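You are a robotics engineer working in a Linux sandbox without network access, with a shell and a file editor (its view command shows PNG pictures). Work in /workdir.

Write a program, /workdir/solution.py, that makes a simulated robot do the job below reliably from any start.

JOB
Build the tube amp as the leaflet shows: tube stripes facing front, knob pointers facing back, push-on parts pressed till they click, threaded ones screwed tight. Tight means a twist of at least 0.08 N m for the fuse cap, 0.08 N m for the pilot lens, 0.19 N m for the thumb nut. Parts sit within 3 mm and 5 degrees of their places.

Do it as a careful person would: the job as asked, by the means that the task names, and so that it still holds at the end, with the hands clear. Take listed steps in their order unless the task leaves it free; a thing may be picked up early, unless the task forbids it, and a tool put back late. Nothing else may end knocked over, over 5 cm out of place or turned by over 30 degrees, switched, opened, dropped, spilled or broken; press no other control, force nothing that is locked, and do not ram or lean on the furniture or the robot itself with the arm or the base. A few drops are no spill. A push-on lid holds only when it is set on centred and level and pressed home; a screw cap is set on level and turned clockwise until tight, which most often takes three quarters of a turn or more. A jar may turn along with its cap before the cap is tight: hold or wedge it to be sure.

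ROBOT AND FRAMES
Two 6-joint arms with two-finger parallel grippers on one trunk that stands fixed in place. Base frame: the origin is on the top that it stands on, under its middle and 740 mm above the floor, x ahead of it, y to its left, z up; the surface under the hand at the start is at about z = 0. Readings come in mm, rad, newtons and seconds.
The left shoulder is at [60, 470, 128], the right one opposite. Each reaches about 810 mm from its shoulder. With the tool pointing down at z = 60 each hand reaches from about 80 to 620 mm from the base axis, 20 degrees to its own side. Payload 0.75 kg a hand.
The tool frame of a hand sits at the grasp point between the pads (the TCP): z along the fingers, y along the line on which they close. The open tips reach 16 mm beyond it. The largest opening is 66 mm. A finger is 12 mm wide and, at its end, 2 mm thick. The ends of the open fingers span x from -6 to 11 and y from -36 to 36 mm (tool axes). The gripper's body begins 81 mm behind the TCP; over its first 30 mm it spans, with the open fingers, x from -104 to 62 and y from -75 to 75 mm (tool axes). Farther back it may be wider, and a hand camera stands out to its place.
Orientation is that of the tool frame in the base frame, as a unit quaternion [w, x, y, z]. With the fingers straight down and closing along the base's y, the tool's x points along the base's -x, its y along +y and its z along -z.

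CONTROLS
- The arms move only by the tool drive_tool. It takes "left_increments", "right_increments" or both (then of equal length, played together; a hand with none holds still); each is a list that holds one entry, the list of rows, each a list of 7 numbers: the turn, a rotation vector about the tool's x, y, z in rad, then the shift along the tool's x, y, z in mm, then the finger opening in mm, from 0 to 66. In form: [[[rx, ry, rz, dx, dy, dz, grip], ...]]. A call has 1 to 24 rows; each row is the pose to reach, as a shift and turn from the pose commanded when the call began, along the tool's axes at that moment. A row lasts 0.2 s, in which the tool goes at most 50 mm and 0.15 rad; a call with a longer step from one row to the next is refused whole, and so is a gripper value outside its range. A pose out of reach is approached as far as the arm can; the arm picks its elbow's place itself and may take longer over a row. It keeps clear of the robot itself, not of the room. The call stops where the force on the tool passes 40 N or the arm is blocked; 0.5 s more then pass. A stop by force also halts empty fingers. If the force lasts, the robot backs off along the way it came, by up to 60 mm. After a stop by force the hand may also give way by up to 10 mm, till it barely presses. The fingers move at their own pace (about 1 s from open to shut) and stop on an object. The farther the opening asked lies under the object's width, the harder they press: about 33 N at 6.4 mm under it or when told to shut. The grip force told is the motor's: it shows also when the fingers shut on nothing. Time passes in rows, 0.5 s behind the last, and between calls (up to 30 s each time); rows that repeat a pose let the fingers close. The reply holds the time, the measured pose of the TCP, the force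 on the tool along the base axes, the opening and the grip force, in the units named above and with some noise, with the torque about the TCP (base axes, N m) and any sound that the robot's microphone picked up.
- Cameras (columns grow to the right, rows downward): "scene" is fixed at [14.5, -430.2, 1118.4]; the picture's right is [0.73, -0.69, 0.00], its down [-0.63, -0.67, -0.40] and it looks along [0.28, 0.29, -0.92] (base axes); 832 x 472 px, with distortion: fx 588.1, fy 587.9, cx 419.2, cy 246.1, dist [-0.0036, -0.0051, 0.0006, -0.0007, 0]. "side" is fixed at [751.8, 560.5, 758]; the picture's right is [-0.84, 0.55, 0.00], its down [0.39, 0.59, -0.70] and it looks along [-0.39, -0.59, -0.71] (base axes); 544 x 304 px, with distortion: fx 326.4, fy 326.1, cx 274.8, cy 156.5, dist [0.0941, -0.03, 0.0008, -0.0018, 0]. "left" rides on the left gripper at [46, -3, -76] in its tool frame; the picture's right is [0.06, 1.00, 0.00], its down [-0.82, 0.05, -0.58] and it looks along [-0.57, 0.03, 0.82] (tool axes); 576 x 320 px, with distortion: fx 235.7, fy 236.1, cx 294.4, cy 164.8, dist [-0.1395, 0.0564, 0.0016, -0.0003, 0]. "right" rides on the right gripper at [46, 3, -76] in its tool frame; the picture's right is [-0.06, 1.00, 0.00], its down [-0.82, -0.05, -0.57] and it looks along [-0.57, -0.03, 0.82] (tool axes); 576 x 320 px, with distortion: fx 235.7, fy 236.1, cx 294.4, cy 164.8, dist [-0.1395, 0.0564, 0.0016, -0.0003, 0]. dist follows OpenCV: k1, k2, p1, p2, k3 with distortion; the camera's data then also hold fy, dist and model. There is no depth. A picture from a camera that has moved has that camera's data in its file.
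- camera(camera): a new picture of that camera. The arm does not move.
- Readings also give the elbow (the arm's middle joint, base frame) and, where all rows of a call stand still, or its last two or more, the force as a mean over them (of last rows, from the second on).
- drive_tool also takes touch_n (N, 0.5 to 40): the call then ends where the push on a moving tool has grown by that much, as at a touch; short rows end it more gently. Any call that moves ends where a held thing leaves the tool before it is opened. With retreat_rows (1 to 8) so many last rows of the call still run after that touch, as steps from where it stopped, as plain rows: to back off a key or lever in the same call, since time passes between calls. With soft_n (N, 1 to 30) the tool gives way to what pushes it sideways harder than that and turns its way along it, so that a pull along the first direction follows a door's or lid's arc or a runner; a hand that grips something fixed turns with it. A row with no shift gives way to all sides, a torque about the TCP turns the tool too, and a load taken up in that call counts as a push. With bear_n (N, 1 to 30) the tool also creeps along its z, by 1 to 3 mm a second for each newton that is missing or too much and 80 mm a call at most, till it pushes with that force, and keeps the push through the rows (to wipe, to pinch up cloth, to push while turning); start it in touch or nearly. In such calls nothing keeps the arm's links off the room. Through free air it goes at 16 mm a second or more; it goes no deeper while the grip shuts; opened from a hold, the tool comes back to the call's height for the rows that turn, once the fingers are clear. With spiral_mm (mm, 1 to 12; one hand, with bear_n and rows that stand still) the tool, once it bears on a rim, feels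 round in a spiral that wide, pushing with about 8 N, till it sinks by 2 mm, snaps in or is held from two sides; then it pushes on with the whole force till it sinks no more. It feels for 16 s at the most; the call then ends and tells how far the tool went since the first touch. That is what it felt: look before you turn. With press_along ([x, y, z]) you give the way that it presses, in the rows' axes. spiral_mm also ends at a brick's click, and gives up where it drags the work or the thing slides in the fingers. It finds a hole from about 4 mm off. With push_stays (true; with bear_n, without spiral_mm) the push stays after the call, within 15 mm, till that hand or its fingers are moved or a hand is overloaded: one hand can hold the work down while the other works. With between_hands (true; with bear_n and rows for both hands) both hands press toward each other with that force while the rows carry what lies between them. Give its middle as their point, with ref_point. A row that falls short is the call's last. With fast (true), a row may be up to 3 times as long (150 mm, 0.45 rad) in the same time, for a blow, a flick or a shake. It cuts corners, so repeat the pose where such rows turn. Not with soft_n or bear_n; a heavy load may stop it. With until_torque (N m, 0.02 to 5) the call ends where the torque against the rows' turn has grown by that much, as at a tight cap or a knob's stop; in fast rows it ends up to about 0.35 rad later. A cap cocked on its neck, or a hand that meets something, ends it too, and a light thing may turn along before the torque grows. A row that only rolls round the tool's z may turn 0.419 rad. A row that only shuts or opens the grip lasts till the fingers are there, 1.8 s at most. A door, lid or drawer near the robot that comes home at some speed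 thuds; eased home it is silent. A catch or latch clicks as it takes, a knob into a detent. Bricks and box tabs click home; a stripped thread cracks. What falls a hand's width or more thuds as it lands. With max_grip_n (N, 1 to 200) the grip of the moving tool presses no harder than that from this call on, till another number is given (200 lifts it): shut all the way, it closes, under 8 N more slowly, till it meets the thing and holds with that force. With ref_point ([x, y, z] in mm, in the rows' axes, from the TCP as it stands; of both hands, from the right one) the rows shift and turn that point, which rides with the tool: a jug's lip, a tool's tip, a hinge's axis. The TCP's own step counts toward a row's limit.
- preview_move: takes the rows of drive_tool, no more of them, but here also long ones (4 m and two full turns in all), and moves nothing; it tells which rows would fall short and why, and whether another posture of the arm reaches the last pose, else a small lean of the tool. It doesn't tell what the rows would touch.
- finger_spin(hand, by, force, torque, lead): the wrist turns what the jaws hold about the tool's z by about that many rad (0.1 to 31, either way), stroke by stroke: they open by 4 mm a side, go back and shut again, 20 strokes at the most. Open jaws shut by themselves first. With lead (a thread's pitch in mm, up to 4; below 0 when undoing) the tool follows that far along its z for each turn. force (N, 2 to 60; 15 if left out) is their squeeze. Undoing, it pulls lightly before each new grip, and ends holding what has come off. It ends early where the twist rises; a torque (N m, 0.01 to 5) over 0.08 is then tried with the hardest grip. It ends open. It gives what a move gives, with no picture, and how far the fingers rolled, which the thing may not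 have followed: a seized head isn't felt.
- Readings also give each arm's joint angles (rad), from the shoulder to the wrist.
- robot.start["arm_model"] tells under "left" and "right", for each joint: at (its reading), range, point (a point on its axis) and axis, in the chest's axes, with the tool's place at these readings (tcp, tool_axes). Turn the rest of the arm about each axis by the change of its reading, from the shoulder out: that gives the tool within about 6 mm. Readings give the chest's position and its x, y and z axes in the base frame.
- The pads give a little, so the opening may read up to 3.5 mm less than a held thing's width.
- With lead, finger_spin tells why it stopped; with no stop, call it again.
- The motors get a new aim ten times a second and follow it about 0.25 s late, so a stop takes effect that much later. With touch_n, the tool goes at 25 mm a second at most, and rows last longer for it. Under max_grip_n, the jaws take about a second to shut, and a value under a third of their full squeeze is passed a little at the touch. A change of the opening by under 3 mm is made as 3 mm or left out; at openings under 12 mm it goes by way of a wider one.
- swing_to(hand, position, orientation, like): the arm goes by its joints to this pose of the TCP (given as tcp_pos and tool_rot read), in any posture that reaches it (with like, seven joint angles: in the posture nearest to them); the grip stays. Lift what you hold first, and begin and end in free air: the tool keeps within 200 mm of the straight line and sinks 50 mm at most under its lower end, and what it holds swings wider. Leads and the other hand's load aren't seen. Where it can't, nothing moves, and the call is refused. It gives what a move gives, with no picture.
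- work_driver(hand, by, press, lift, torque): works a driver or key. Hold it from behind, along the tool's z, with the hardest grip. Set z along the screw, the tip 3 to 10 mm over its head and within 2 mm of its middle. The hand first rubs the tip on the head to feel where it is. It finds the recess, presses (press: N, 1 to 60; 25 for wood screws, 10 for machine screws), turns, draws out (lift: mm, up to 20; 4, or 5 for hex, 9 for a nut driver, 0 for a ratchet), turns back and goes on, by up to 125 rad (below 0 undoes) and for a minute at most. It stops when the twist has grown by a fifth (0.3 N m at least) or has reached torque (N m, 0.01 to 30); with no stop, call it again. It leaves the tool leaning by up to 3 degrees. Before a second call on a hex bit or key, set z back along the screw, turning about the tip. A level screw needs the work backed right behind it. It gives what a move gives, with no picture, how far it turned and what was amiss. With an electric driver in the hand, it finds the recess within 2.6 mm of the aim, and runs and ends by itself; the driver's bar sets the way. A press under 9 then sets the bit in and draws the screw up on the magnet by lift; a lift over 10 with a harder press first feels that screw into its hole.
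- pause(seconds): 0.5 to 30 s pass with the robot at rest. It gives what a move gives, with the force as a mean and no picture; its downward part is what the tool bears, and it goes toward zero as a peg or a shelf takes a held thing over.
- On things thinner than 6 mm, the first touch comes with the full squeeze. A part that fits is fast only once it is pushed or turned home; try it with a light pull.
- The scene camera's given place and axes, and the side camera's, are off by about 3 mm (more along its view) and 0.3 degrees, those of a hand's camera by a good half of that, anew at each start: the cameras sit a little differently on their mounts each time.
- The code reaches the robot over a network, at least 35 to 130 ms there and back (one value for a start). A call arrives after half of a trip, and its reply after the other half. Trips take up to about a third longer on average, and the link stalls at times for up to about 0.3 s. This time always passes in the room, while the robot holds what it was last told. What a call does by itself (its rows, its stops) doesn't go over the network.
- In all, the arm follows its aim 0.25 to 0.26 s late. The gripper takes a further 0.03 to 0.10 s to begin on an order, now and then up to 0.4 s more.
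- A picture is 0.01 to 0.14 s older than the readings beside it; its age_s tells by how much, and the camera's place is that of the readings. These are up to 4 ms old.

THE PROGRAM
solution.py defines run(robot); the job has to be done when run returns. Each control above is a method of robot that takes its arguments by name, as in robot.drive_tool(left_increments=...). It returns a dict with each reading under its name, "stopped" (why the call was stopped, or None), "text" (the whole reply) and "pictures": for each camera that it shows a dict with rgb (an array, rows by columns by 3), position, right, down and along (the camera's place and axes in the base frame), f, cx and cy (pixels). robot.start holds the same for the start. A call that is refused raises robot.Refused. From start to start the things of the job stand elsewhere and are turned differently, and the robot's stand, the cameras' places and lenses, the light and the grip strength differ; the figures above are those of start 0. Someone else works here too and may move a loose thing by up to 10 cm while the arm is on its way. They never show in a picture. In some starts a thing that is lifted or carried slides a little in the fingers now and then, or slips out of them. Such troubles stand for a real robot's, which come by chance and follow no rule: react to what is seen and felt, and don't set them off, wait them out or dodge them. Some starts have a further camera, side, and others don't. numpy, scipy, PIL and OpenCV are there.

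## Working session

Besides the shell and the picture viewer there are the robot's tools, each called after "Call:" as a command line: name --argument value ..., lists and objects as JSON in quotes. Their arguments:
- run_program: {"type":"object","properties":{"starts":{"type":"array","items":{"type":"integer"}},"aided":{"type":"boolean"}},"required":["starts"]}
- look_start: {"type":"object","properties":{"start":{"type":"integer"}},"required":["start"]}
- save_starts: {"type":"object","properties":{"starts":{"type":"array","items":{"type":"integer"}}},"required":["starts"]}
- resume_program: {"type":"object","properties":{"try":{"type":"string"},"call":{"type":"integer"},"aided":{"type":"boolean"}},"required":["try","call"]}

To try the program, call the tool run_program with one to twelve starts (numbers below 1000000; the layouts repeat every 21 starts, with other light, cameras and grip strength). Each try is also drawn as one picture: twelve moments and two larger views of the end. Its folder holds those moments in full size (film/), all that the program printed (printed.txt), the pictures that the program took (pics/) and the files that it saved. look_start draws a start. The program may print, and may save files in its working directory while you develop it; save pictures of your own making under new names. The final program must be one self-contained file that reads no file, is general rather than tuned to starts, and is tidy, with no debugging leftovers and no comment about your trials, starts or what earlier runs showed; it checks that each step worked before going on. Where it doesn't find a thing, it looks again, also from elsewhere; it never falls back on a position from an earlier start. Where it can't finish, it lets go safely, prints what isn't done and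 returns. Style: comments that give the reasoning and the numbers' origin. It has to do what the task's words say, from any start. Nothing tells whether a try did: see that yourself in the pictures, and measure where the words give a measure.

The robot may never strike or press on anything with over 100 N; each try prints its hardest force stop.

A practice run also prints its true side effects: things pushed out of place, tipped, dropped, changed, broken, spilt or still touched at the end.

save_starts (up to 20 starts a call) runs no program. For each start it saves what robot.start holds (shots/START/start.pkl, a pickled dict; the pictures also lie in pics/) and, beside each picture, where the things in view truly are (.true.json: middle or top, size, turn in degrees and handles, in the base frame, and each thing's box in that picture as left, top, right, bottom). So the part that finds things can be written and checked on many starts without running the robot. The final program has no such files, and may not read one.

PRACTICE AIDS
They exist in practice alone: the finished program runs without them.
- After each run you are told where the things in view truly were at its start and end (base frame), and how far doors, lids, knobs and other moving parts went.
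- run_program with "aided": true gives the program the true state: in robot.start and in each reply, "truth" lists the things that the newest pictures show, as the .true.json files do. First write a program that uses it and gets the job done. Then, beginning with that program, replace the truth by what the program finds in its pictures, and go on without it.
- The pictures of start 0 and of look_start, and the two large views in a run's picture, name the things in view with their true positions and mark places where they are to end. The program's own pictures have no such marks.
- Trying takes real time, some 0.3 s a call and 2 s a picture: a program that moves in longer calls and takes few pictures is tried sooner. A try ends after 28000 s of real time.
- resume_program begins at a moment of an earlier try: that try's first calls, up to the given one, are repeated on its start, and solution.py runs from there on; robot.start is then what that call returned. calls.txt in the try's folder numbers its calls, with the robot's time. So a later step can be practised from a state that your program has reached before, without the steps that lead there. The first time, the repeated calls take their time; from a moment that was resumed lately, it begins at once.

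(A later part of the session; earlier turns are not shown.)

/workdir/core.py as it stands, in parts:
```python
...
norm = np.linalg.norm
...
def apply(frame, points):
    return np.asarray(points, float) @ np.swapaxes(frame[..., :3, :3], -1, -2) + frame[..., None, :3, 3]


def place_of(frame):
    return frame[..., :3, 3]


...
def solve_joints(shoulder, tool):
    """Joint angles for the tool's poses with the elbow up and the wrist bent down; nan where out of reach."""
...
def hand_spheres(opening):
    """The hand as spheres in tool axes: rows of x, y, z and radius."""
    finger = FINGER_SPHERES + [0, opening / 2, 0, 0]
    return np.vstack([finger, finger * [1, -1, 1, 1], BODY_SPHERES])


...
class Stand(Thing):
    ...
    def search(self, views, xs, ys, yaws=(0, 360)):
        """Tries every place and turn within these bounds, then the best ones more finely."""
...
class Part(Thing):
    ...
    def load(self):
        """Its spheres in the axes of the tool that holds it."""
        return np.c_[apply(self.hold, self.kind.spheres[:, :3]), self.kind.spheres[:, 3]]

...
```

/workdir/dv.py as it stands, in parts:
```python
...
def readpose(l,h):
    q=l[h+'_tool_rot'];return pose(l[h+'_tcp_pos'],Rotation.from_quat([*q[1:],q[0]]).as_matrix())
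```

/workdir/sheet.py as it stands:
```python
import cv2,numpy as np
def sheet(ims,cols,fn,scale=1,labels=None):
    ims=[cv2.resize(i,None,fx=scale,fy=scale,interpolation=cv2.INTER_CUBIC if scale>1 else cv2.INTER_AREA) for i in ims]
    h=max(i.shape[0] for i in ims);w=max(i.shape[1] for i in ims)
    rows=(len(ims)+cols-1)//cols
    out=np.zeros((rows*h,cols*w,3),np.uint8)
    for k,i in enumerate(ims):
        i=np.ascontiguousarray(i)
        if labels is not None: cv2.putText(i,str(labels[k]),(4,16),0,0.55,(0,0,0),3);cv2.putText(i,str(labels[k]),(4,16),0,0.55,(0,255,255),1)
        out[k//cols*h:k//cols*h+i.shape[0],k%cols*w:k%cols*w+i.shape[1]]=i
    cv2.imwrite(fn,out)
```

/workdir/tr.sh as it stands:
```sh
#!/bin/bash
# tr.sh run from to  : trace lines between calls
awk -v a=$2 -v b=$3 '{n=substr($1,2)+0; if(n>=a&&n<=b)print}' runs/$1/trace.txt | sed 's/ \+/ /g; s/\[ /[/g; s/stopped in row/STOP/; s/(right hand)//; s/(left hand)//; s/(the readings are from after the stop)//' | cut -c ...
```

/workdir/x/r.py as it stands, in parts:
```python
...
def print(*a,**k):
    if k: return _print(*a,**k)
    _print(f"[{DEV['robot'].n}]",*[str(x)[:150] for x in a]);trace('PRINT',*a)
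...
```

```bash
cd /workdir; grep -h "out of reach" runs/03[23]*/trace.txt | sed 's/.*approached as far//' | sed 's/row [0-9]*/row N/g; s/[0-9.]* mm/X mm/g; s/[0-9.]* degrees/X deg/g' | cut -c1-200 | sort | uniq -c | sort -rn | head; grep -c "out of reach" runs/03[23]*/trace.txt; python3 - <<'E'
import pickle,numpy as np
d=pickle.load(open('/workdir/runs/033_start5/log.pkl','rb'))
for m in d['mot']:
    if m['n'] in (812,814,816,817): print(m['n'],m['r']['right_tcp_pos'],m['r']['right_joint angles'],m['text'][:420])
E
./tr.sh 033_start5 959 1014 120 | grep -v "look r\|travel" | head -50
```

```text
      6  as the arm can: row N (row N: the arm would meet the robot's body; short by X mm and 0.035 rad)
      6  as the arm can: row N (row N: the arm would meet the robot's body; short by X mm and 0.0 rad)
      5  as the arm can: row N (row N: the arm would meet the robot's body; short by X mm and 0.087 rad)
      4  as the arm can: row N (row N: the arm would meet the robot's body; short by X mm and 0.07 rad)
      3  as the arm can: row N (row N: the arm would meet the robot's body; short by X mm and 0.052 rad)
      3  as the arm can: row N (row N: the arm can't take that pose from this posture; short by X mm and 0.035 rad)
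      2  as the arm can: row N (row N: the arm would meet the robot's body; short by X mm and 0.017 rad)
      1  as the arm can: row N (row N: the arm would meet the robot's body; short by X mm and 0.157 rad)
      1  as the arm can: row N (row N: the arm can't take that pose from this posture; short by X mm and 0.122 rad)
      1  as the arm can: row N (row N: the arm can't take that pose from this posture; short by X mm and 0.052 rad)
runs/032_start1/trace.txt:2
runs/032_start15/trace.txt:2
runs/032_start16/trace.txt:1
runs/032_start2/trace.txt:0
runs/032_start3/trace.txt:0
runs/032_start4/trace.txt:1
runs/032_start6/trace.txt:1
runs/032_start9/trace.txt:0
runs/033_start10/trace.txt:0
runs/033_start11/trace.txt:0
runs/033_start2/trace.txt:0
runs/033_start4/trace.txt:0
runs/033_start5/trace.txt:22
runs/033_start7/trace.txt:3
runs/033_start8/trace.txt:0
runs/033_start9/trace.txt:1
812 [91.1, -328.7, 57.7] [1.759, -0.19, 0.0, 2.517, -0.302, 1.302, 1.854] right hand out of reach, approached as far as the arm can: row 11 (row 11: the arm would meet the robot's body; short by 2.0 mm and 0.07 rad)
814 [101.3, -337.1, 71.1] [1.464, -0.405, 0.0, 2.557, -0.143, 1.251, 1.084] right hand out of reach, approached as far as the arm can: row 7 (row 7: the arm would meet the robot's body; short by 5.0 mm and 0.07 rad)
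816 [117.9, -335.4, 40.8] [1.171, -0.478, 0.0, 2.698, -0.005, 0.958, 0.379] right hand out of reach, approached as far as the arm can: row 5 (row 5: the arm would meet the robot's body; short by 7.0 mm and 0.052 rad)
817 [117.9, -335.4, 40.7] [1.169, -0.478, 0.0, 2.698, -0.005, 0.956, 0.379] right hand out of reach, approached as far as the arm can: row 1 (row 1: the arm would meet the robot's body; short by 7.0 mm and 0.017 rad)
[959] SIGHT True 0.96 moved [-0.1 -0.1 0. -0.4 0.2 -0.3] rel[-0.5 0.1 -0.3] tilt0.2 yaw42 
[959] CHECK_SEATED -0.3 rel[-0.5 0.1 -0.3] tilt0.2 yaw42 
[959] SEAT 18 thumb nut
[964] EXAMINE thumb nut v2 [144, 13, 100]
[964] INSPECT thumb nut@[117. -330. 9.] ax[0. -0. 100.] 
[964] PLAN thumb nut right cost 1.4 tilt 15/15 at [0.6 0.2 13.4] to seat stroke 2.4
[967] SIGHT True 0.91 moved [0.2 -1.4 0.1 -0.1 -0.2 0.1] 
[968] r grip>move_to 1 t1992 p[-96. -334.7 43.3] w35.2 F[3.8 4.4 -0.1] Tz0.00/0.05 right hand out of reach, approached a
[969] r grip>move_to 4 t1993 p[-96.1 -334.8 43.2] w35.2 F[4. 3.9 -0.6] Tz-0.01/0.07 right hand out of reach, approached 
[970] r grip>settle 3 t1994 p[-96.1 -334.8 43.1] w35.2 F[4.1 3.7 -0.9] Tz0.02/0.04 right hand out of reach, approached a
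[971] r grip>settle 3 t1994 p[-96.2 -335. 43.1] w35.2 F[4.3 4.1 -0.3] Tz-0.01/0.06 right hand out of reach, approached a
[972] r grip>settle 3 t1995 p[-96.2 -335.1 43. ] w35.2 F[3.1 2.9 0.4] Tz0.01/0.04 right hand out of reach, approached as
[973] r grip>settle 3 t1996 p[-96.3 -335.1 43. ] w35.2 F[3.6 2.8 -0.7] Tz0.03/0.02 right hand out of reach, approached a
[974] r grip>set_fingers 1 t1997 p[-96.8 -334.9 43.1] w0.0 F[1.5 3.6 -0.7] Tz-0.05/0.08 
[975] r open_and_rise>set_fingers 1 t1998 p[-96.8 -334.9 43.1] w36.0 F[3.4 4.4 -1.1] Tz0.01/0.02 
[976] r open_and_rise>move_to 2 t1999 p[-96.7 -334.9 43.3] w36.0 F[3. 4.4 -2.4] Tz-0.00/-0.01 
[976] FILL TROUBLE the fingers missed the thumb nut
[976] PRINT Trouble: the fingers missed the thumb nut.
[979] SEAT 18 thumb nut
[984] EXAMINE thumb nut v2 [155, 7, 100]
[984] INSPECT thumb nut@[117. -330. 9.] ax[-0. 0. 100.] 
[984] PLAN thumb nut right cost 1.3 tilt 15/15 at [-0.4 0.5 13.4] to seat stroke 2.4
[987] SIGHT True 0.88 moved [0.5 1.3 0. -0.4 0.5 -0.1] 
[988] r grip>move_to 3 t2031 p[-97. -333.9 46.8] w36.0 F[1.2 6. 0. ] Tz-0.01/-0.04 right hand out of reach, approached a
[989] r grip>move_to 5 t2032 p[-97. -334. 46.7] w36.0 F[1.7 6.4 0.3] Tz0.01/-0.06 right hand out of reach, approached as
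[990] r grip>settle 4 t2032 p[-96.9 -334.1 46.7] w36.0 F[0.9 5.2 -0.3] Tz0.04/-0.08 right hand out of reach, approached 
[991] r grip>settle 4 t2033 p[-97. -334.2 46.6] w36.0 F[1.2 5.3 0. ] Tz-0.02/-0.03 right hand out of reach, approached a
[992] r grip>settle 4 t2034 p[-97. -334.3 46.6] w36.0 F[1.6 4.7 -0.9] Tz-0.01/-0.04 right hand out of reach, approached 
[993] r grip>settle 4 t2035 p[-97. -334.3 46.5] w36.0 F[1.4 5.1 -0.8] Tz0.02/-0.07 right hand out of reach, approached a
[994] r grip>set_fingers 1 t2036 p[-96.6 -334.5 46.5] w0.0 F[2.7 5.9 -1.4] Tz-0.00/-0.03 
[995] r open_and_rise>set_fingers 1 t2037 p[-96.6 -334.6 46.4] w36.0 F[0.9 5.7 -1.1] Tz-0.02/0.00 
[996] r open_and_rise>move_to 2 t2038 p[-96.6 -334.7 46.4] w36.0 F[1.5 4.8 -1.3] Tz-0.04/0.01 
[996] FILL TROUBLE the fingers missed the thumb nut
[996] PRINT Trouble: the fingers missed the thumb nut.
[998] SEAT 18 thumb nut
[1002] EXAMINE thumb nut v2 [166, 19, 100]
[1002] INSPECT thumb nut@[116. -329. 9.] ax[0. -0. 100.] 
[1002] PLAN thumb nut right cost 1.7 tilt 15/15 at [-0.2 0.6 13.4] to seat stroke 2.4
[1005] SIGHT True 0.86 moved [1.2 0.1 -0. 0.2 -0. 0. ] 
[1006] r grip>move_to 1 t2059 p[-95.8 -337.3 36.3] w36.0 F[0. 0.9 4. ] Tz0.01/-0.01 
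[1007] r grip>move_to 3 t2060 p[-97.2 -335.4 20.2] w36.0 F[0.6 0.8 4.8] Tz0.05/-0.08 
[1008] r grip>set_fingers 1 t2061 p[-97.3 -335.5 19.8] w25.6 F[-0.2 1. 10. ] Tz0.00/-0.03 
[1009] r pick>move_to 4 t2063 p[-97.4 -334.8 40.6] w25.6 F[-0.2 -0.7 -7.3] Tz0.03/0.01 
[1013] SIGHT True 0.94 moved [-1.5 -0.6 0.1 -0.2 -0.5 -0. ] 
[1014] r set_in>settle 2 t2074 p[106.2 1.4 199.4] w25.6 F[13.6 12.5 7.8] Tz-0.02/0.10 
```

```bash
cd /workdir; cat > t61.py <<'E'
from dv import *
import re
seen=[]
for f in sorted(glob.glob('runs/03*/log.pkl')):
    d=pickle.load(open(f,'rb'))
    for m in d.get('mot',[]):
        if 'out of reach' in m['text']:
            h=m['h'];T=readpose(m['r'],h);sh=np.array([60,470*(1 if h=='left' else -1),128.]);q=solve_joints(sh,T);row=re.search(r'row (\d+) \(',m['text'])
            if any(norm(q-s)<.05 for s in seen): continue
            seen.append(q);S=hand_spheres(m['r'][h+'_width']);P=apply(T,S[:,:3]);r=np.hypot(*(P-sh)[:,:2].T)-S[:,3];i=r.argmin()
            print(f[5:-8],m['n'],h[0],m['tag'].split('>')[-1][:8],f"row{row.group(1)}/{len(m['rows'])}",place_of(T).round(),'q',q,'near',r[i].round(),'z',P[i,2].round(),S[i,:3].round(),'body' if 'body' in m['text'] else 'posture',re.search(r'short by ([\d.]+)',m['text']).group(1))
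E
python3 t61.py
```

```text
031_start15 105 r travel row12/13 [ 168. -462.  164.] q [-1.15 -0.94  2.6   0.55  1.77  1.08] near 2.0 z 227.0 [-22. -60. -95.] body 18.0
032_start1 117 r travel row14/15 [ 135. -438.  188.] q [ 1.27 -0.52  2.41 -0.35  2.01 -0.55] near 39.0 z 214.0 [ 12.  43. -21.] body 31.0
032_start1 490 l set_fing row1/1 [376. -29. 102.] q [-1.    0.66  1.04 -0.01  1.12  0.14] near 491.0 z 291.0 [   0.    0. -200.] posture 0.0
032_start15 707 l travel row17/18 [167. 263.  64.] q [-0.27 -0.14  2.81 -1.32  1.09 -0.04] near 108.0 z 96.0 [ 11.  60. -95.] body 10.0
032_start16 803 l travel row11/20 [153. 286. 661.] q [-0.3  -0.64  1.12 -0.89  1.3   0.88] near -27.0 z 670.0 [   0.    0. -200.] posture 11.0
032_start4 278 l travel row8/9 [135. 378. 181.] q [ 0.52 -0.82  2.61 -0.67  1.9  -0.77] near 10.0 z 244.0 [ 11.  60. -95.] body 7.0
032_start6 652 r travel row16/20 [ 122. -510.  418.] q [ 2.68 -0.84  1.56  0.14  2.86  3.13] near -36.0 z 576.0 [   0.    0. -175.] posture 15.0
033_start5 812 r travel row11/14 [  91. -329.   58.] q [ 1.76 -0.19  2.52 -0.3   1.3   1.86] near 102.0 z 159.0 [ 11. -60. -95.] body 2.0
033_start5 814 r travel row7/13 [ 101. -337.   71.] q [ 1.47 -0.41  2.56 -0.14  1.25  1.09] near 92.0 z 179.0 [ 11. -60. -95.] body 5.0
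033_start5 816 r move_to row5/5 [ 118. -335.   41.] q [ 1.17 -0.48  2.7  -0.01  0.96  0.38] near 90.0 z 127.0 [ 49.   0. -85.] body 7.0
033_start5 962 r travel row11/20 [ 113. -350.   86.] q [ 1.07 -0.09  2.36  0.05  1.58  0.13] near 113.0 z 81.0 [  7. -19.  15.] body 2.0
033_start5 968 r move_to row1/1 [ 118. -333.   45.] q [ 0.91 -0.34  2.61  0.22  1.09 -2.55] near 90.0 z 142.0 [-22.  60. -95.] body 12.0
033_start5 986 r travel row17/19 [ 118. -338.   46.] q [ 1.38 -0.37  2.62 -0.18  1.09  2.1 ] near 78.0 z 150.0 [-22. -60. -95.] body 0.0
033_start7 147 r travel row20/20 [ 209. -510.  507.] q [-1.29 -0.71  1.31  0.8   1.97  0.09] near -21.0 z 643.0 [   0.    0. -200.] posture 16.0
033_start7 148 r travel row1/20 [ 204. -510.  507.] q [-1.63 -0.72  1.31  1.03  2.11 -0.05] near -22.0 z 643.0 [   0.    0. -200.] posture 17.0
033_start7 149 r travel row2/7 [ 201. -514.  526.] q [-1.8  -0.66  1.19  1.15  2.2  -0.19] near -23.0 z 661.0 [   0.    0. -200.] posture 19.0
033_start9 284 r move_to row3/5 [  86. -245.   32.] q [ 1.08 -0.32  2.74  0.81  0.6   1.47] near 120.0 z 105.0 [-22. -60. -95.] body 7.0
```

```bash
cd /workdir && wc -l src/*.py && cat src/h_hands.py
```

```text
   170 src/a_geometry.py
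    89 src/b_body.py
   250 src/c_view.py
   191 src/d_shapes.py
   161 src/e_arm.py
   314 src/e_things.py
   413 src/f_cell.py
   210 src/g_plan.py
   181 src/h_hands.py
   171 src/i_job.py
  2150 total


# ------------------------------------------------------------------------------------------------
# Handling the parts
# ------------------------------------------------------------------------------------------------

# Twists in N m. A running thread takes under 0.05. Once the part meets its seat the twist grows by 0.8 a radian,
# and the fingers slip from about 0.3 on, which makes the hand wander and shove the chassis.
SEATED_TWIST, TIGHT_TWIST = 0.11, 0.21
LEAD = 0.17  # mm that a thread advances per radian


class Fitter:
    def __init__(self, robot):
        self.cell = Cell(robot)
        self.planner = Planner(self.cell)

    def move_to(self, arm, tool, **options):
        stopped = arm.glide(tool, **options)
        if stopped:
            raise Trouble(f"the {arm.side} arm was stopped: {stopped}")

    def sight(self, part, view, degrees, mm, frame=None):
        """Corrects the part's pose as this hand's camera sees it, first within these bounds, then within wider ones."""
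        doubt = part.doubt
        for wider in (1, 4):
            part.doubt = doubt
            part.loosen(wider * np.array(degrees), wider * np.array(mm), frame)
            share = part.refine(view, self.cell.things([part]), VIEW_ERROR)
            if share and share >= 0.5:
                return True
        part.doubt = doubt
        return False

    def grip(self, part, move):
        """Goes over the part, looks at it once more, comes straight down and shuts the fingers on it."""
        cell, arm, kind = self.cell, move.arm, part.kind
        cell.park(cell.other(arm))
        arm.opening, tool = kind.opening, part.frame @ move.grasp
        cell.travel(arm, arm.joints_for(shift(z=rise_for(kind, part.frame, tool)) @ tool))
        if not self.sight(part, cell.look(arm), 1, (1.5, 1.5, 0.5)):
            raise Trouble(f"the {kind.name} does not show under the hand")
        part.straighten()
        tool = part.frame @ move.grasp
        self.move_to(arm, shift(z=HOVER / 2 + rise_for(kind, part.frame, tool) - HOVER) @ tool)
        self.move_to(arm, tool, step=8, rest=1)
        arm.settle(tool, across=1.5, upright=1.5)
        before = arm.tool
        arm.set_fingers(0)
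        if not -4.5 < arm.width - kind.width < 4:  # the pads give by up to 3.5 mm
            self.open_and_rise(arm, part)
            raise Trouble(f"the fingers missed the {kind.name}")
        # The fingers centre the part between them and turn it square to their faces.
        hold = inv((before + arm.tool) / 2) @ part.frame
        hold = aligned(pose(place_of(hold), rotation(rotation_vector(hold[:3, :3]))), axis_of(hold) * [1, 0, 1])
        middle = apply(hold, [place_of(move.grasp @ shift(PAD, 0, 8)) * [not kind.round, 0, 1]])[0]
        arm.part, part.hold = part, shift(y=-middle[1]) @ hold
        part.frame, part.doubt = arm.tool @ part.hold, np.zeros((6, 6))
        part.loosen((0.3, 1, 0.3), (0.5, 0.3, 0.5), arm.tool @ shift(PAD, 0, 8))
        part.loosen((0, 0, 3), 0, part.frame)

    def open_and_rise(self, arm, part):
        arm.set_fingers(max(part.kind.opening, arm.width + 8))
        if arm.part:
            part.move(arm.tool @ part.hold)
        arm.part = part.hold = None
        self.move_to(arm, shift(z=max(rise_for(part.kind, part.frame, arm.tool), 0)) @ arm.tool, step=10, rest=1)

    def check_hold(self, arm, stand):
        """Looks at the held part and at what is under it. The part may have slid or swung, but only along the pads."""
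        part = arm.part
        if arm.width < part.kind.width - 8:
            raise Trouble(f"the {part.kind.name} has slipped out of the fingers")
        view = self.cell.look(arm)
        self.sight(part, view, (0.2, 0.7, 0.2), (0.4, 0.2, 0.4), arm.tool @ shift(PAD, 0, 8))
        part.hold = inv(arm.tool) @ part.frame
        if stand in self.cell.boards:  # a board shifts a little whenever something is taken off it
            stand.doubt = stand.doubt + spread((0, 0, 0.5), (1.5, 1.5, 0))
            stand.refine(view, self.cell.things([stand]), VIEW_ERROR)

    def pick(self, part, move):
        """Takes the part and lifts it out of what it stands in."""
        self.grip(part, move)
        stood_in = [seat for seat in self.cell.sockets(part.kind) if seat.holds(part)]
        origin = stood_in[0] if stood_in else Seat(part.kind, None, part.frame)
        part.seat, part.way_back = None, Move(0, move.arm, move.grasp, origin, turn(Z, yaw_of(inv(origin.frame) @ part.frame)))
        self.move_to(move.arm, shift(z=max(origin.depth, 6) + HOVER) @ move.arm.tool, step=6)

    def push_free(self, part):
        """Slides a part that lies too close to other things to be taken."""
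        arm, tool, push = self.planner.plan_push(part)
        self.cell.park(self.cell.other(arm))
        arm.opening = 0.0
        self.cell.travel(arm, arm.joints_for(shift(z=60) @ tool))
        self.move_to(arm, tool, step=8, rest=1)
        arm.settle(tool, across=2, upright=2)
        self.move_to(arm, pose(push) @ tool, step=3, rest=1)
        part.move(pose(push - PUSH_GAP * unit(push)) @ part.frame)
        self.move_to(arm, pose(push - 5 * unit(push)) @ tool, step=3)
        self.move_to(arm, shift(z=60) @ arm.tool, rest=1)

    def set_in(self, part, move):
        """Carries the part over its seat, aims by the camera and lowers it in."""
        cell, arm, seat = self.cell, move.arm, move.seat

        def tool(height):
            """The tool's pose for the part to be this high above home."""
            return shift(z=height) @ seat.frame @ move.spin @ inv(part.hold)

        def height():
            return place_of(arm.tool @ part.hold - seat.frame)[2]

        cell.travel(arm, arm.joints_for(tool(seat.depth + HOVER)))
        self.check_hold(arm, seat.stand)
        if not seat.depth:
            self.move_to(arm, tool(4), step=6)
            self.move_to(arm, tool(-1.5), step=2, rest=1)
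            return
        point = place_of(part.hold)
        for attempt in range(3):
            for rim, goal in zip(seat.rims, [rim + 3 for rim in seat.rims[1:]] + [seat.play]):
                arm.settle(tool(rim + 3), point, 2, 2)
                self.check_hold(arm, seat.stand)
                arm.settle(tool(rim + 3), point)
                # First only a little way in, so that the part bears lightly if it meets the rim.
                self.move_to(arm, tool(max(rim - 4, goal)), step=1.5, rest=1)
                if height() > max(rim - 2.5, goal + 1.5):
                    arm.follow([arm.joints_for(tool(rim - 1))], rest=2, force=6, point=point, pace=5)
                if height() > max(rim - 2, goal + 1.5):
                    arm.feel_for_hole(2 + attempt)
                if height() > max(rim - 2, goal + 1.5):
                    break
                if height() > goal + 1:
                    self.move_to(arm, tool(goal), step=3, rest=1)
            else:
                arm.follow([arm.joints_for(tool(seat.play - 1))], rest=2, force=6, point=point, pace=5)
                if height() > seat.play + 1.5:
                    arm.feel_for_hole(2 + attempt)
                if height() < seat.play + 1.5:
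                    return
            arm.relax()
            self.move_to(arm, shift(z=seat.depth + 5 - height()) @ arm.tool, step=4)
        raise Trouble(f"the {part.kind.name} does not go into its place")

    def press(self, arm, tool, point):
        """Pushes straight down, harder and harder, till there is a click. Says whether there was one."""
        clicks, joints = arm.clicks, arm.joints_for(tool)
        for force in (16, 23, 30, 38, 48):
            arm.follow([joints], rest=3, force=force, point=point, pace=5 if force < 32 else 40)
            if arm.clicks > clicks or place_of(arm.tool - tool)[2] < -5:
                break
        arm.relax()
        return arm.clicks > clicks

    def press_on_top(self, part):
        """Presses with the finger tips, which bear more than a grip on a smooth part does. Gives the arm and whether it clicked."""
        opening = part.kind.width - 12  # the tips then straddle a dome and the hole in a shield
        arm, tool, point = self.planner.plan_press(part, opening)
        self.cell.park(self.cell.other(arm))
        arm.opening = opening
        self.cell.travel(arm, arm.joints_for(shift(z=2 * HOVER) @ tool))
        self.move_to(arm, shift(z=6) @ tool, step=6, rest=1)
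        arm.settle(shift(z=6) @ tool, point)
        self.move_to(arm, tool, step=2)
        clicked = self.press(arm, tool, point)
        self.move_to(arm, shift(z=HOVER) @ arm.tool, step=6)
        arm.set_fingers(part.kind.opening)
        return arm, clicked

    def stroke(self, arm, part, angle, twist, step=0.12):
        """Turns the held part clockwise about its seat's axis, as far as the arm can. Says whether the twist stopped it."""
        axis = pose(place_of(part.seat.frame))
        angles = np.linspace(0, angle, int(abs(angle) / step) + 2)[1:]
        path = arm.joints_for(axis @ shift(z=-LEAD * angles) @ turn(Z, -angles) @ inv(axis) @ arm.tool)
        path = path[np.cumprod(joint_slack(path) > -0.06) > 0]
        stopped = len(path) and arm.follow(path, rest=2, force=4, point=place_of(part.hold), until_torque=twist)
        if stopped and "torque" not in stopped:
            raise Trouble(f"the {arm.side} arm was stopped: {stopped}")
        if not stopped:
            arm.relax()
        return bool(stopped)
```

```bash
cd /workdir && cat src/i_job.py && cat src/e_arm.py
```

```text
# ------------------------------------------------------------------------------------------------
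# The job
# ------------------------------------------------------------------------------------------------

TRIES = 7  # for each step


class Job(Fitter):
    def __init__(self, robot):
        super().__init__(robot)
        self.seats = self.cell.seats

    def loose_part(self, seat):
        """The part that stands loose in the seat, or else the one of its kind that is easiest to take."""
        loose = [part for part in self.cell.parts if part.kind is seat.kind and part.seat in (None, seat)]
        if not loose:
            raise Trouble(f"no {seat.kind.name} is to be seen")
        return min(loose, key=lambda part: (not seat.holds(part), self.planner.ease(part, part.frame)))

    def bring(self, seat):
        """Brings a part to the seat, by way of other places if need be, and holds it there. Gives the last move."""
        part = self.loose_part(seat)
        for _ in range(6):
            if not self.cell.inspect(part):
                raise Trouble(f"the {part.kind.name} is not where it seemed to be")
            if self.planner.ease(part, part.frame) > 5.5:  # no grasp at all, or only such as have failed
                self.push_free(part)
                continue
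            move = self.planner.plan(part, seat)
            self.pick(part, move)
            move.arm.clicks = 0
            self.set_in(part, move)
            if move.seat is seat:
                seat.part, part.seat = part, seat
                return move
            self.open_and_rise(move.arm, part)
            part.loosen(4, 3)
        raise Trouble(f"the {part.kind.name} does not come to its place")

    def check_seated(self, seat, arm):
        """Looks at the part that the hand has just let go of. Gives how high it is above home, or None if it doesn't show."""
        part = seat.part
        self.cell.slid()
        view, offset = self.cell.look(arm), inv(seat.frame) @ part.frame
        part.frame = seat.frame @ shift(z=np.clip(offset[2, 3], 0, seat.play)) @ turn(Z, yaw_of(offset))
        part.doubt = np.zeros((6, 6))
        if not self.sight(part, view, (0.5, 0.5, 3), (0.4, 0.4, 1.5), part.frame):
            return None
        return place_of(part.frame - seat.frame)[2]

    def push_on(self, seat):
        move = self.bring(seat)
        arm, part = move.arm, seat.part
        # The guard only lies on its posts; all else clicks, some parts already while they are set in.
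        clicked = arm.clicks or seat.play and self.press(arm, seat.frame @ move.spin @ inv(part.hold), place_of(part.hold))
        self.open_and_rise(arm, part)
        height = self.check_seated(seat, arm)
        if seat.play and not clicked and height is not None:
            arm, clicked = self.press_on_top(part)
            height = self.check_seated(seat, arm)
        if not clicked and (seat.play or height is None or height > 2.5):
            raise Trouble(f"the {part.kind.name} has not gone home")
        if part.kind.marked and abs(yaw_of(inv(seat.frame) @ part.frame)) > rad(4.5):
            raise Trouble(f"the {part.kind.name} faces the wrong way")

    def screw_in(self, seat):
        if not seat.filled:
            move = self.bring(seat)
            self.stroke(move.arm, seat.part, move.stroke, TIGHT_TWIST)  # till the thread has caught, the part would lean when let go
            self.open_and_rise(move.arm, seat.part)
        part = seat.part
        for _ in range(45):  # a nut takes 38 rad, and far from the arm a stroke is short
            offset = inv(seat.frame) @ part.frame
            part.frame = seat.frame @ shift(z=np.clip(offset[2, 3], 0, seat.play)) @ turn(Z, yaw_of(offset))
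            move = self.planner.plan_stroke(part)
            self.grip(part, move)
            seated = self.stroke(move.arm, part, move.stroke, SEATED_TWIST)
            # A stop takes the load off, so that a second, slow twist starts from nothing and proves the tightness.
            tight = seated and self.stroke(move.arm, part, 0.6, TIGHT_TWIST, 0.04)
            self.open_and_rise(move.arm, part)
            self.cell.slid()
            if tight:
                height = self.check_seated(seat, move.arm)
                if height is None or height < 2.5:
                    return
                # Tight while still high: the thread is crossed.
                self.grip(part, move)
                self.stroke(move.arm, part, -1.5, 1)
                self.open_and_rise(move.arm, part)
        raise Trouble(f"the {part.kind.name} does not get tight")

    def fill(self, seat):
        (self.screw_in if seat.torque else self.push_on)(seat)
        seat.part.frame, seat.fast, self.planner.snags = seat.frame, True, []

    def empty_hands(self):
        """Puts back what a hand holds, unless it stands in its seat or is gone."""
        for arm in self.cell.arms:
            part = arm.part
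            if part:
                arm.relax()
                part.move(arm.tool @ part.hold)
            if part and arm.width < part.kind.width - 8:
                arm.part = part.hold = None
                self.cell.lose(part)
            elif part:
                if not part.seat:
                    self.move_to(arm, shift(z=HOVER) @ arm.tool, step=6)
                    self.set_in(part, part.way_back)
                self.open_and_rise(arm, part)

    def recover(self, seat):
        """After a trouble: frees the hands and makes sure of where things are."""
        cell = self.cell
        self.planner.snags += [arm.tool for arm in cell.arms]
        self.empty_hands()
        cell.follow_stands()
        part = seat.part
        if seat.filled:
            part.seat = None
            if cell.inspect(part) and seat.torque and seat.holds(part) and axis_of(part.frame)[2] > np.cos(rad(8)):
                part.seat = seat  # its thread has caught
        for kind in KINDS.values():
            if cell.missing(kind) and (kind is seat.kind or kind in cell.last_seen):
                cell.look_for(kind)

    def persist(self, step, remedy):
        """Tries a step, with the remedy before each further try. Says whether it worked."""
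        for attempt in range(TRIES):
            try:
                if attempt:
                    remedy()
                step()
                return True
            except (Trouble, self.cell.robot.Refused) as trouble:
                print(f"Trouble: {trouble}.")
        return False

    def build(self):
        if not self.persist(self.cell.get_to_know, self.empty_hands):
            raise Trouble("the things are not found")
        for seat in self.seats:
            # A part that is in its seat, though not proved fast, doesn't stand in the way of the next steps.
            if not self.persist(lambda: self.fill(seat), lambda: self.recover(seat)) and not seat.filled:
                raise Trouble(f"the {seat.kind.name} can't be fitted")
            self.empty_hands()

    def withdraw(self):
        """Lets go and takes the arms away, as far as that can be done."""
        try:
            self.empty_hands()
        except (Trouble, self.cell.robot.Refused):
            for arm in self.cell.arms:
                if arm.part:
                    arm.glide(shift(z=-60) @ arm.tool, step=4, touch_n=8)
                    self.open_and_rise(arm, arm.part)
        for arm in self.cell.arms:
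            self.cell.park(arm)


def run(robot):
    job = Job(robot)
    for stage in (job.build, job.withdraw):
        try:
            stage()
        except (Trouble, robot.Refused) as trouble:
            print(f"Stopped: {trouble}.")
    left = [seat.kind.name for seat in job.seats if not seat.fast]
    print("Not done: " + ", ".join(left) if left else "The amp is built.")


# ------------------------------------------------------------------------------------------------
# An arm: where it truly is, and how to get it where it should be
# ------------------------------------------------------------------------------------------------

# A joint comes to rest this far behind its command (friction) and this far below it (weight).
FRICTION = np.array([2.7, 15.0, 6.0, 2.5, 3.2, 3.4]) * 1e-3
SAG = np.array([0.0, 14.0, 5.0, 0.0, 3.0, 0.0]) * 1e-3
STIFFNESS = np.array([170, 220, 390, 62, 150, 20]) * 1e3  # N mm per rad, from pushing on the chassis
# What the readings leave open, as standard deviations: the joints' zeros, the twist of the arm's stand
# against the chassis as the scene camera has placed it, and the twist of the camera on its mount.
ERROR_SIZES = np.r_[rad([0.8, 0.5, 0.7, 2.0, 2.5, 3.0]), rad([0.2, 0.2, 0.6]), 6, 6, 1, rad([0.17] * 3), 1.3, 1.3, 1.8]
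VIEW_ERROR = spread(0.08, 0.25)  # what these errors leave unexplained of a camera's pose
ROW_TURN, ROW_SHIFT, ROWS = 0.14, 46.0, 20  # under drive_tool's limits, and a call stays under half a turn


class Arm:
    """Joint angles here are those read; poses are true ones, as far as the pictures have taught the errors."""

    def __init__(self, robot, side):
        self.robot, self.side = robot, side
        model = robot.start["arm_model"][side]
        self.shoulder = np.add(robot.start["chest position"], model["point"][1])
        self.errors, self.doubt = np.zeros(18), np.diag(ERROR_SIZES ** 2)
        self.opening, self.part, self.clicks = FULL_OPENING, None, 0
        self.note(robot.start)
        self.command, self.friction = self.joints - SAG, np.zeros(6)  # the latter: how far the command leads each joint
        self.nominal_mount = inv(joint_frames(self.shoulder, self.joints)[-1]) @ camera_pose(robot.start["pictures"][side])

    def note(self, reply):
        """Takes over the readings of a reply."""
        w, *xyz = reply[self.side + "_tool_rot"]
        self.joints = solve_joints(self.shoulder, pose(reply[self.side + "_tcp_pos"], Rotation.from_quat([*xyz, w]).as_matrix()))
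        self.width, self.force = reply[self.side + "_width"], np.array(reply[self.side + "_ft_force"])
        self.torque, self.reply = np.array(reply[self.side + "_wrist_torque"]), reply
        self.clicks += "snap" in reply["text"]
        return reply

    @property
    def stand(self):
        return pose(self.shoulder) @ nudged(np.eye(4), self.errors[6:12]) @ pose(-self.shoulder)

    @property
    def mount(self):
        return self.nominal_mount @ nudged(np.eye(4), self.errors[12:])

    @property
    def tool(self):
        return self.tool_at(self.joints)

    def tool_at(self, joints):
        return self.stand @ joint_frames(self.shoulder, joints + self.errors[:6])[-1]

    def joints_for(self, tool):
        return solve_joints(self.shoulder, inv(self.stand) @ tool) - self.errors[:6]

    def error_slopes(self, joints=None):
        """How each error twists the camera."""
        joints = self.joints if joints is None else joints
        tool = self.tool_at(joints)
        camera = tool @ self.mount
        return np.hstack([carried(place_of(camera) - place_of(tool)) @ jacobian(self.shoulder, joints + self.errors[:6]),
                          carried(place_of(camera) - self.shoulder), np.kron(np.eye(2), camera[:3, :3])])

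    def picture(self):
        reply = self.robot.camera(camera=self.side)
        picture = reply["pictures"][self.side]
        self.clicks += "snap" in reply["text"]
        # The arm creeps on a little after a move, and the picture comes with the fresher reading.
        self.joints = solve_joints(self.shoulder, camera_pose(picture) @ inv(self.nominal_mount))
        view = View(picture, self.side)
        view.joints = self.joints
        view.block_fingers(inv(self.mount), self.width)
        self.locate(view)
        return view

    def locate(self, view):
        """Gives a view of this hand its pose, by the errors as they are known now."""
        slopes = self.error_slopes(view.joints)
        view.frame, view.doubt = self.tool_at(view.joints) @ self.mount, slopes @ self.doubt @ slopes.T + VIEW_ERROR

    def drive(self, rows, **options):
        """Plays rows of turn and shift with the fingers' present order. Gives why it stopped, if it did."""
        rows = np.c_[rows, np.full(len(rows), self.opening)]
        stopped = self.note(self.robot.drive_tool(**{self.side + "_increments": [rows.tolist()]}, **options))["stopped"]
        if stopped:
            self.command, self.friction = self.joints, np.clip(SAG, -FRICTION, FRICTION)  # a stop sets the command to the reading
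        return stopped

    def strain(self, joints, force, point):
        """How far the command must lead the soft joints for the tool's point to push straight down with this force.
        A command that merely lies lower would also push sideways, and so tilt the part or slide the chassis."""
        lever = self.tool_at(joints)[:3, :3] @ point
        return -force * np.r_[np.cross(lever, Z), Z] @ jacobian(self.shoulder, joints + self.errors[:6]) / STIFFNESS

    def follow(self, path, rest=0, force=0.0, point=(0, 0, 0), pace=ROW_SHIFT, **options):
        """Moves through these joint angles, leading each joint by its friction, and pushing down if a force is given.
        The command goes at most `pace` mm a row and stands still for `rest` rows at the end."""
        leads = [self.friction]
        for step in np.diff(np.vstack([self.joints, path]), axis=0):
            # A step of a tenth of the friction isn't worth turning the lead round, which is itself that uncertain.
            leads.append(np.clip(leads[-1] + 10 * step, -FRICTION, FRICTION))
        strains = np.array([self.strain(joints, force, point) for joints in path]) if force else 0
        commands = np.vstack([self.command, np.add(path, leads[1:]) - SAG + strains])
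        while True:
            poses = joint_frames(self.shoulder, commands)[-1]
            steps = twist_between(poses[:-1], poses[1:])
            long = np.flatnonzero((norm(steps[:, :3], axis=1) > ROW_TURN) | (norm(steps[:, 3:], axis=1) > pace))
            if not len(long):
                break
            commands = np.insert(commands, long + 1, (commands[long] + commands[long + 1]) / 2, axis=0)
        poses = np.concatenate([poses] + [poses[-1:]] * rest)
        for first in range(0, len(poses) - 1, ROWS):
            rows = inv(poses[first]) @ poses[first + 1:first + 1 + ROWS]
            stopped = self.drive(np.c_[rotation_vector(rows[:, :3, :3]), place_of(rows)], **options)
            if stopped:
                return stopped
        self.command, self.friction = commands[-1], leads[-1]
        if not force:  # in free air the readings show where the command truly lies
            self.friction = 0.7 * self.friction + 0.3 * np.clip(self.command + SAG - self.joints, -FRICTION, FRICTION)
            self.command = self.joints + self.friction - SAG
        return None

    def line(self, goal, step):
        """Joint angles along the straight line to a pose."""
        twist = twist_between(self.tool, goal)
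        count = int(np.ceil(max(norm(twist[3:]) / step, norm(twist[:3]) / 0.1, 1e-6)))
        path = self.joints_for(nudged(self.tool, np.linspace(0, 1, count + 1)[1:, None] * twist))
        if joint_slack(path).min() < -0.1 or np.abs(np.diff(np.vstack([self.joints, path]), axis=0)).max() > 1.0:
            raise Trouble(f"the {self.side} arm can't go straight there")
        return path

    def glide(self, goal, step=12.0, **options):
        return self.follow(self.line(goal, step), **options)

    def settle(self, goal, point=(0, 0, 0), across=1.2, upright=1.8):
        """Goes straight to a pose and corrects till a point of the tool is within these mm of its place.
        Each move ends about 1 mm off by chance, so finer limits only mean more tries."""
        for _ in range(4):
            off = (apply(self.tool, [point]) - apply(goal, [point]))[0]
            if norm(off[:2]) < across and abs(off[2]) < upright and norm(twist_between(self.tool, goal)[:3]) < rad(1):
                return
            # The shoulder has the most friction, and leaving the height as it is mostly spares it a reversal.
            stopped = self.glide(shift(z=off[2] * (abs(off[2]) < upright)) @ goal, rest=1)
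            if stopped:
                raise Trouble(f"the {self.side} arm was stopped: {stopped}")

    def relax(self):
        """Takes the push off, and stays where it is."""
        self.friction = np.zeros(6)
        self.follow([self.joints], pace=15)

    def feel_for_hole(self, radius):
        """Bears down lightly and feels round for the hole that a held part has missed."""
        self.drive(np.zeros((2, 6)), bear_n=8, spiral_mm=radius, press_along=(-self.tool[2, :3]).tolist())
        self.command, self.friction = self.joints, np.clip(SAG, -FRICTION, FRICTION)

    def set_fingers(self, opening, **options):
        self.opening = float(np.clip(opening, 0, FULL_OPENING))
        self.drive(np.zeros((1, 6)), **options)
```

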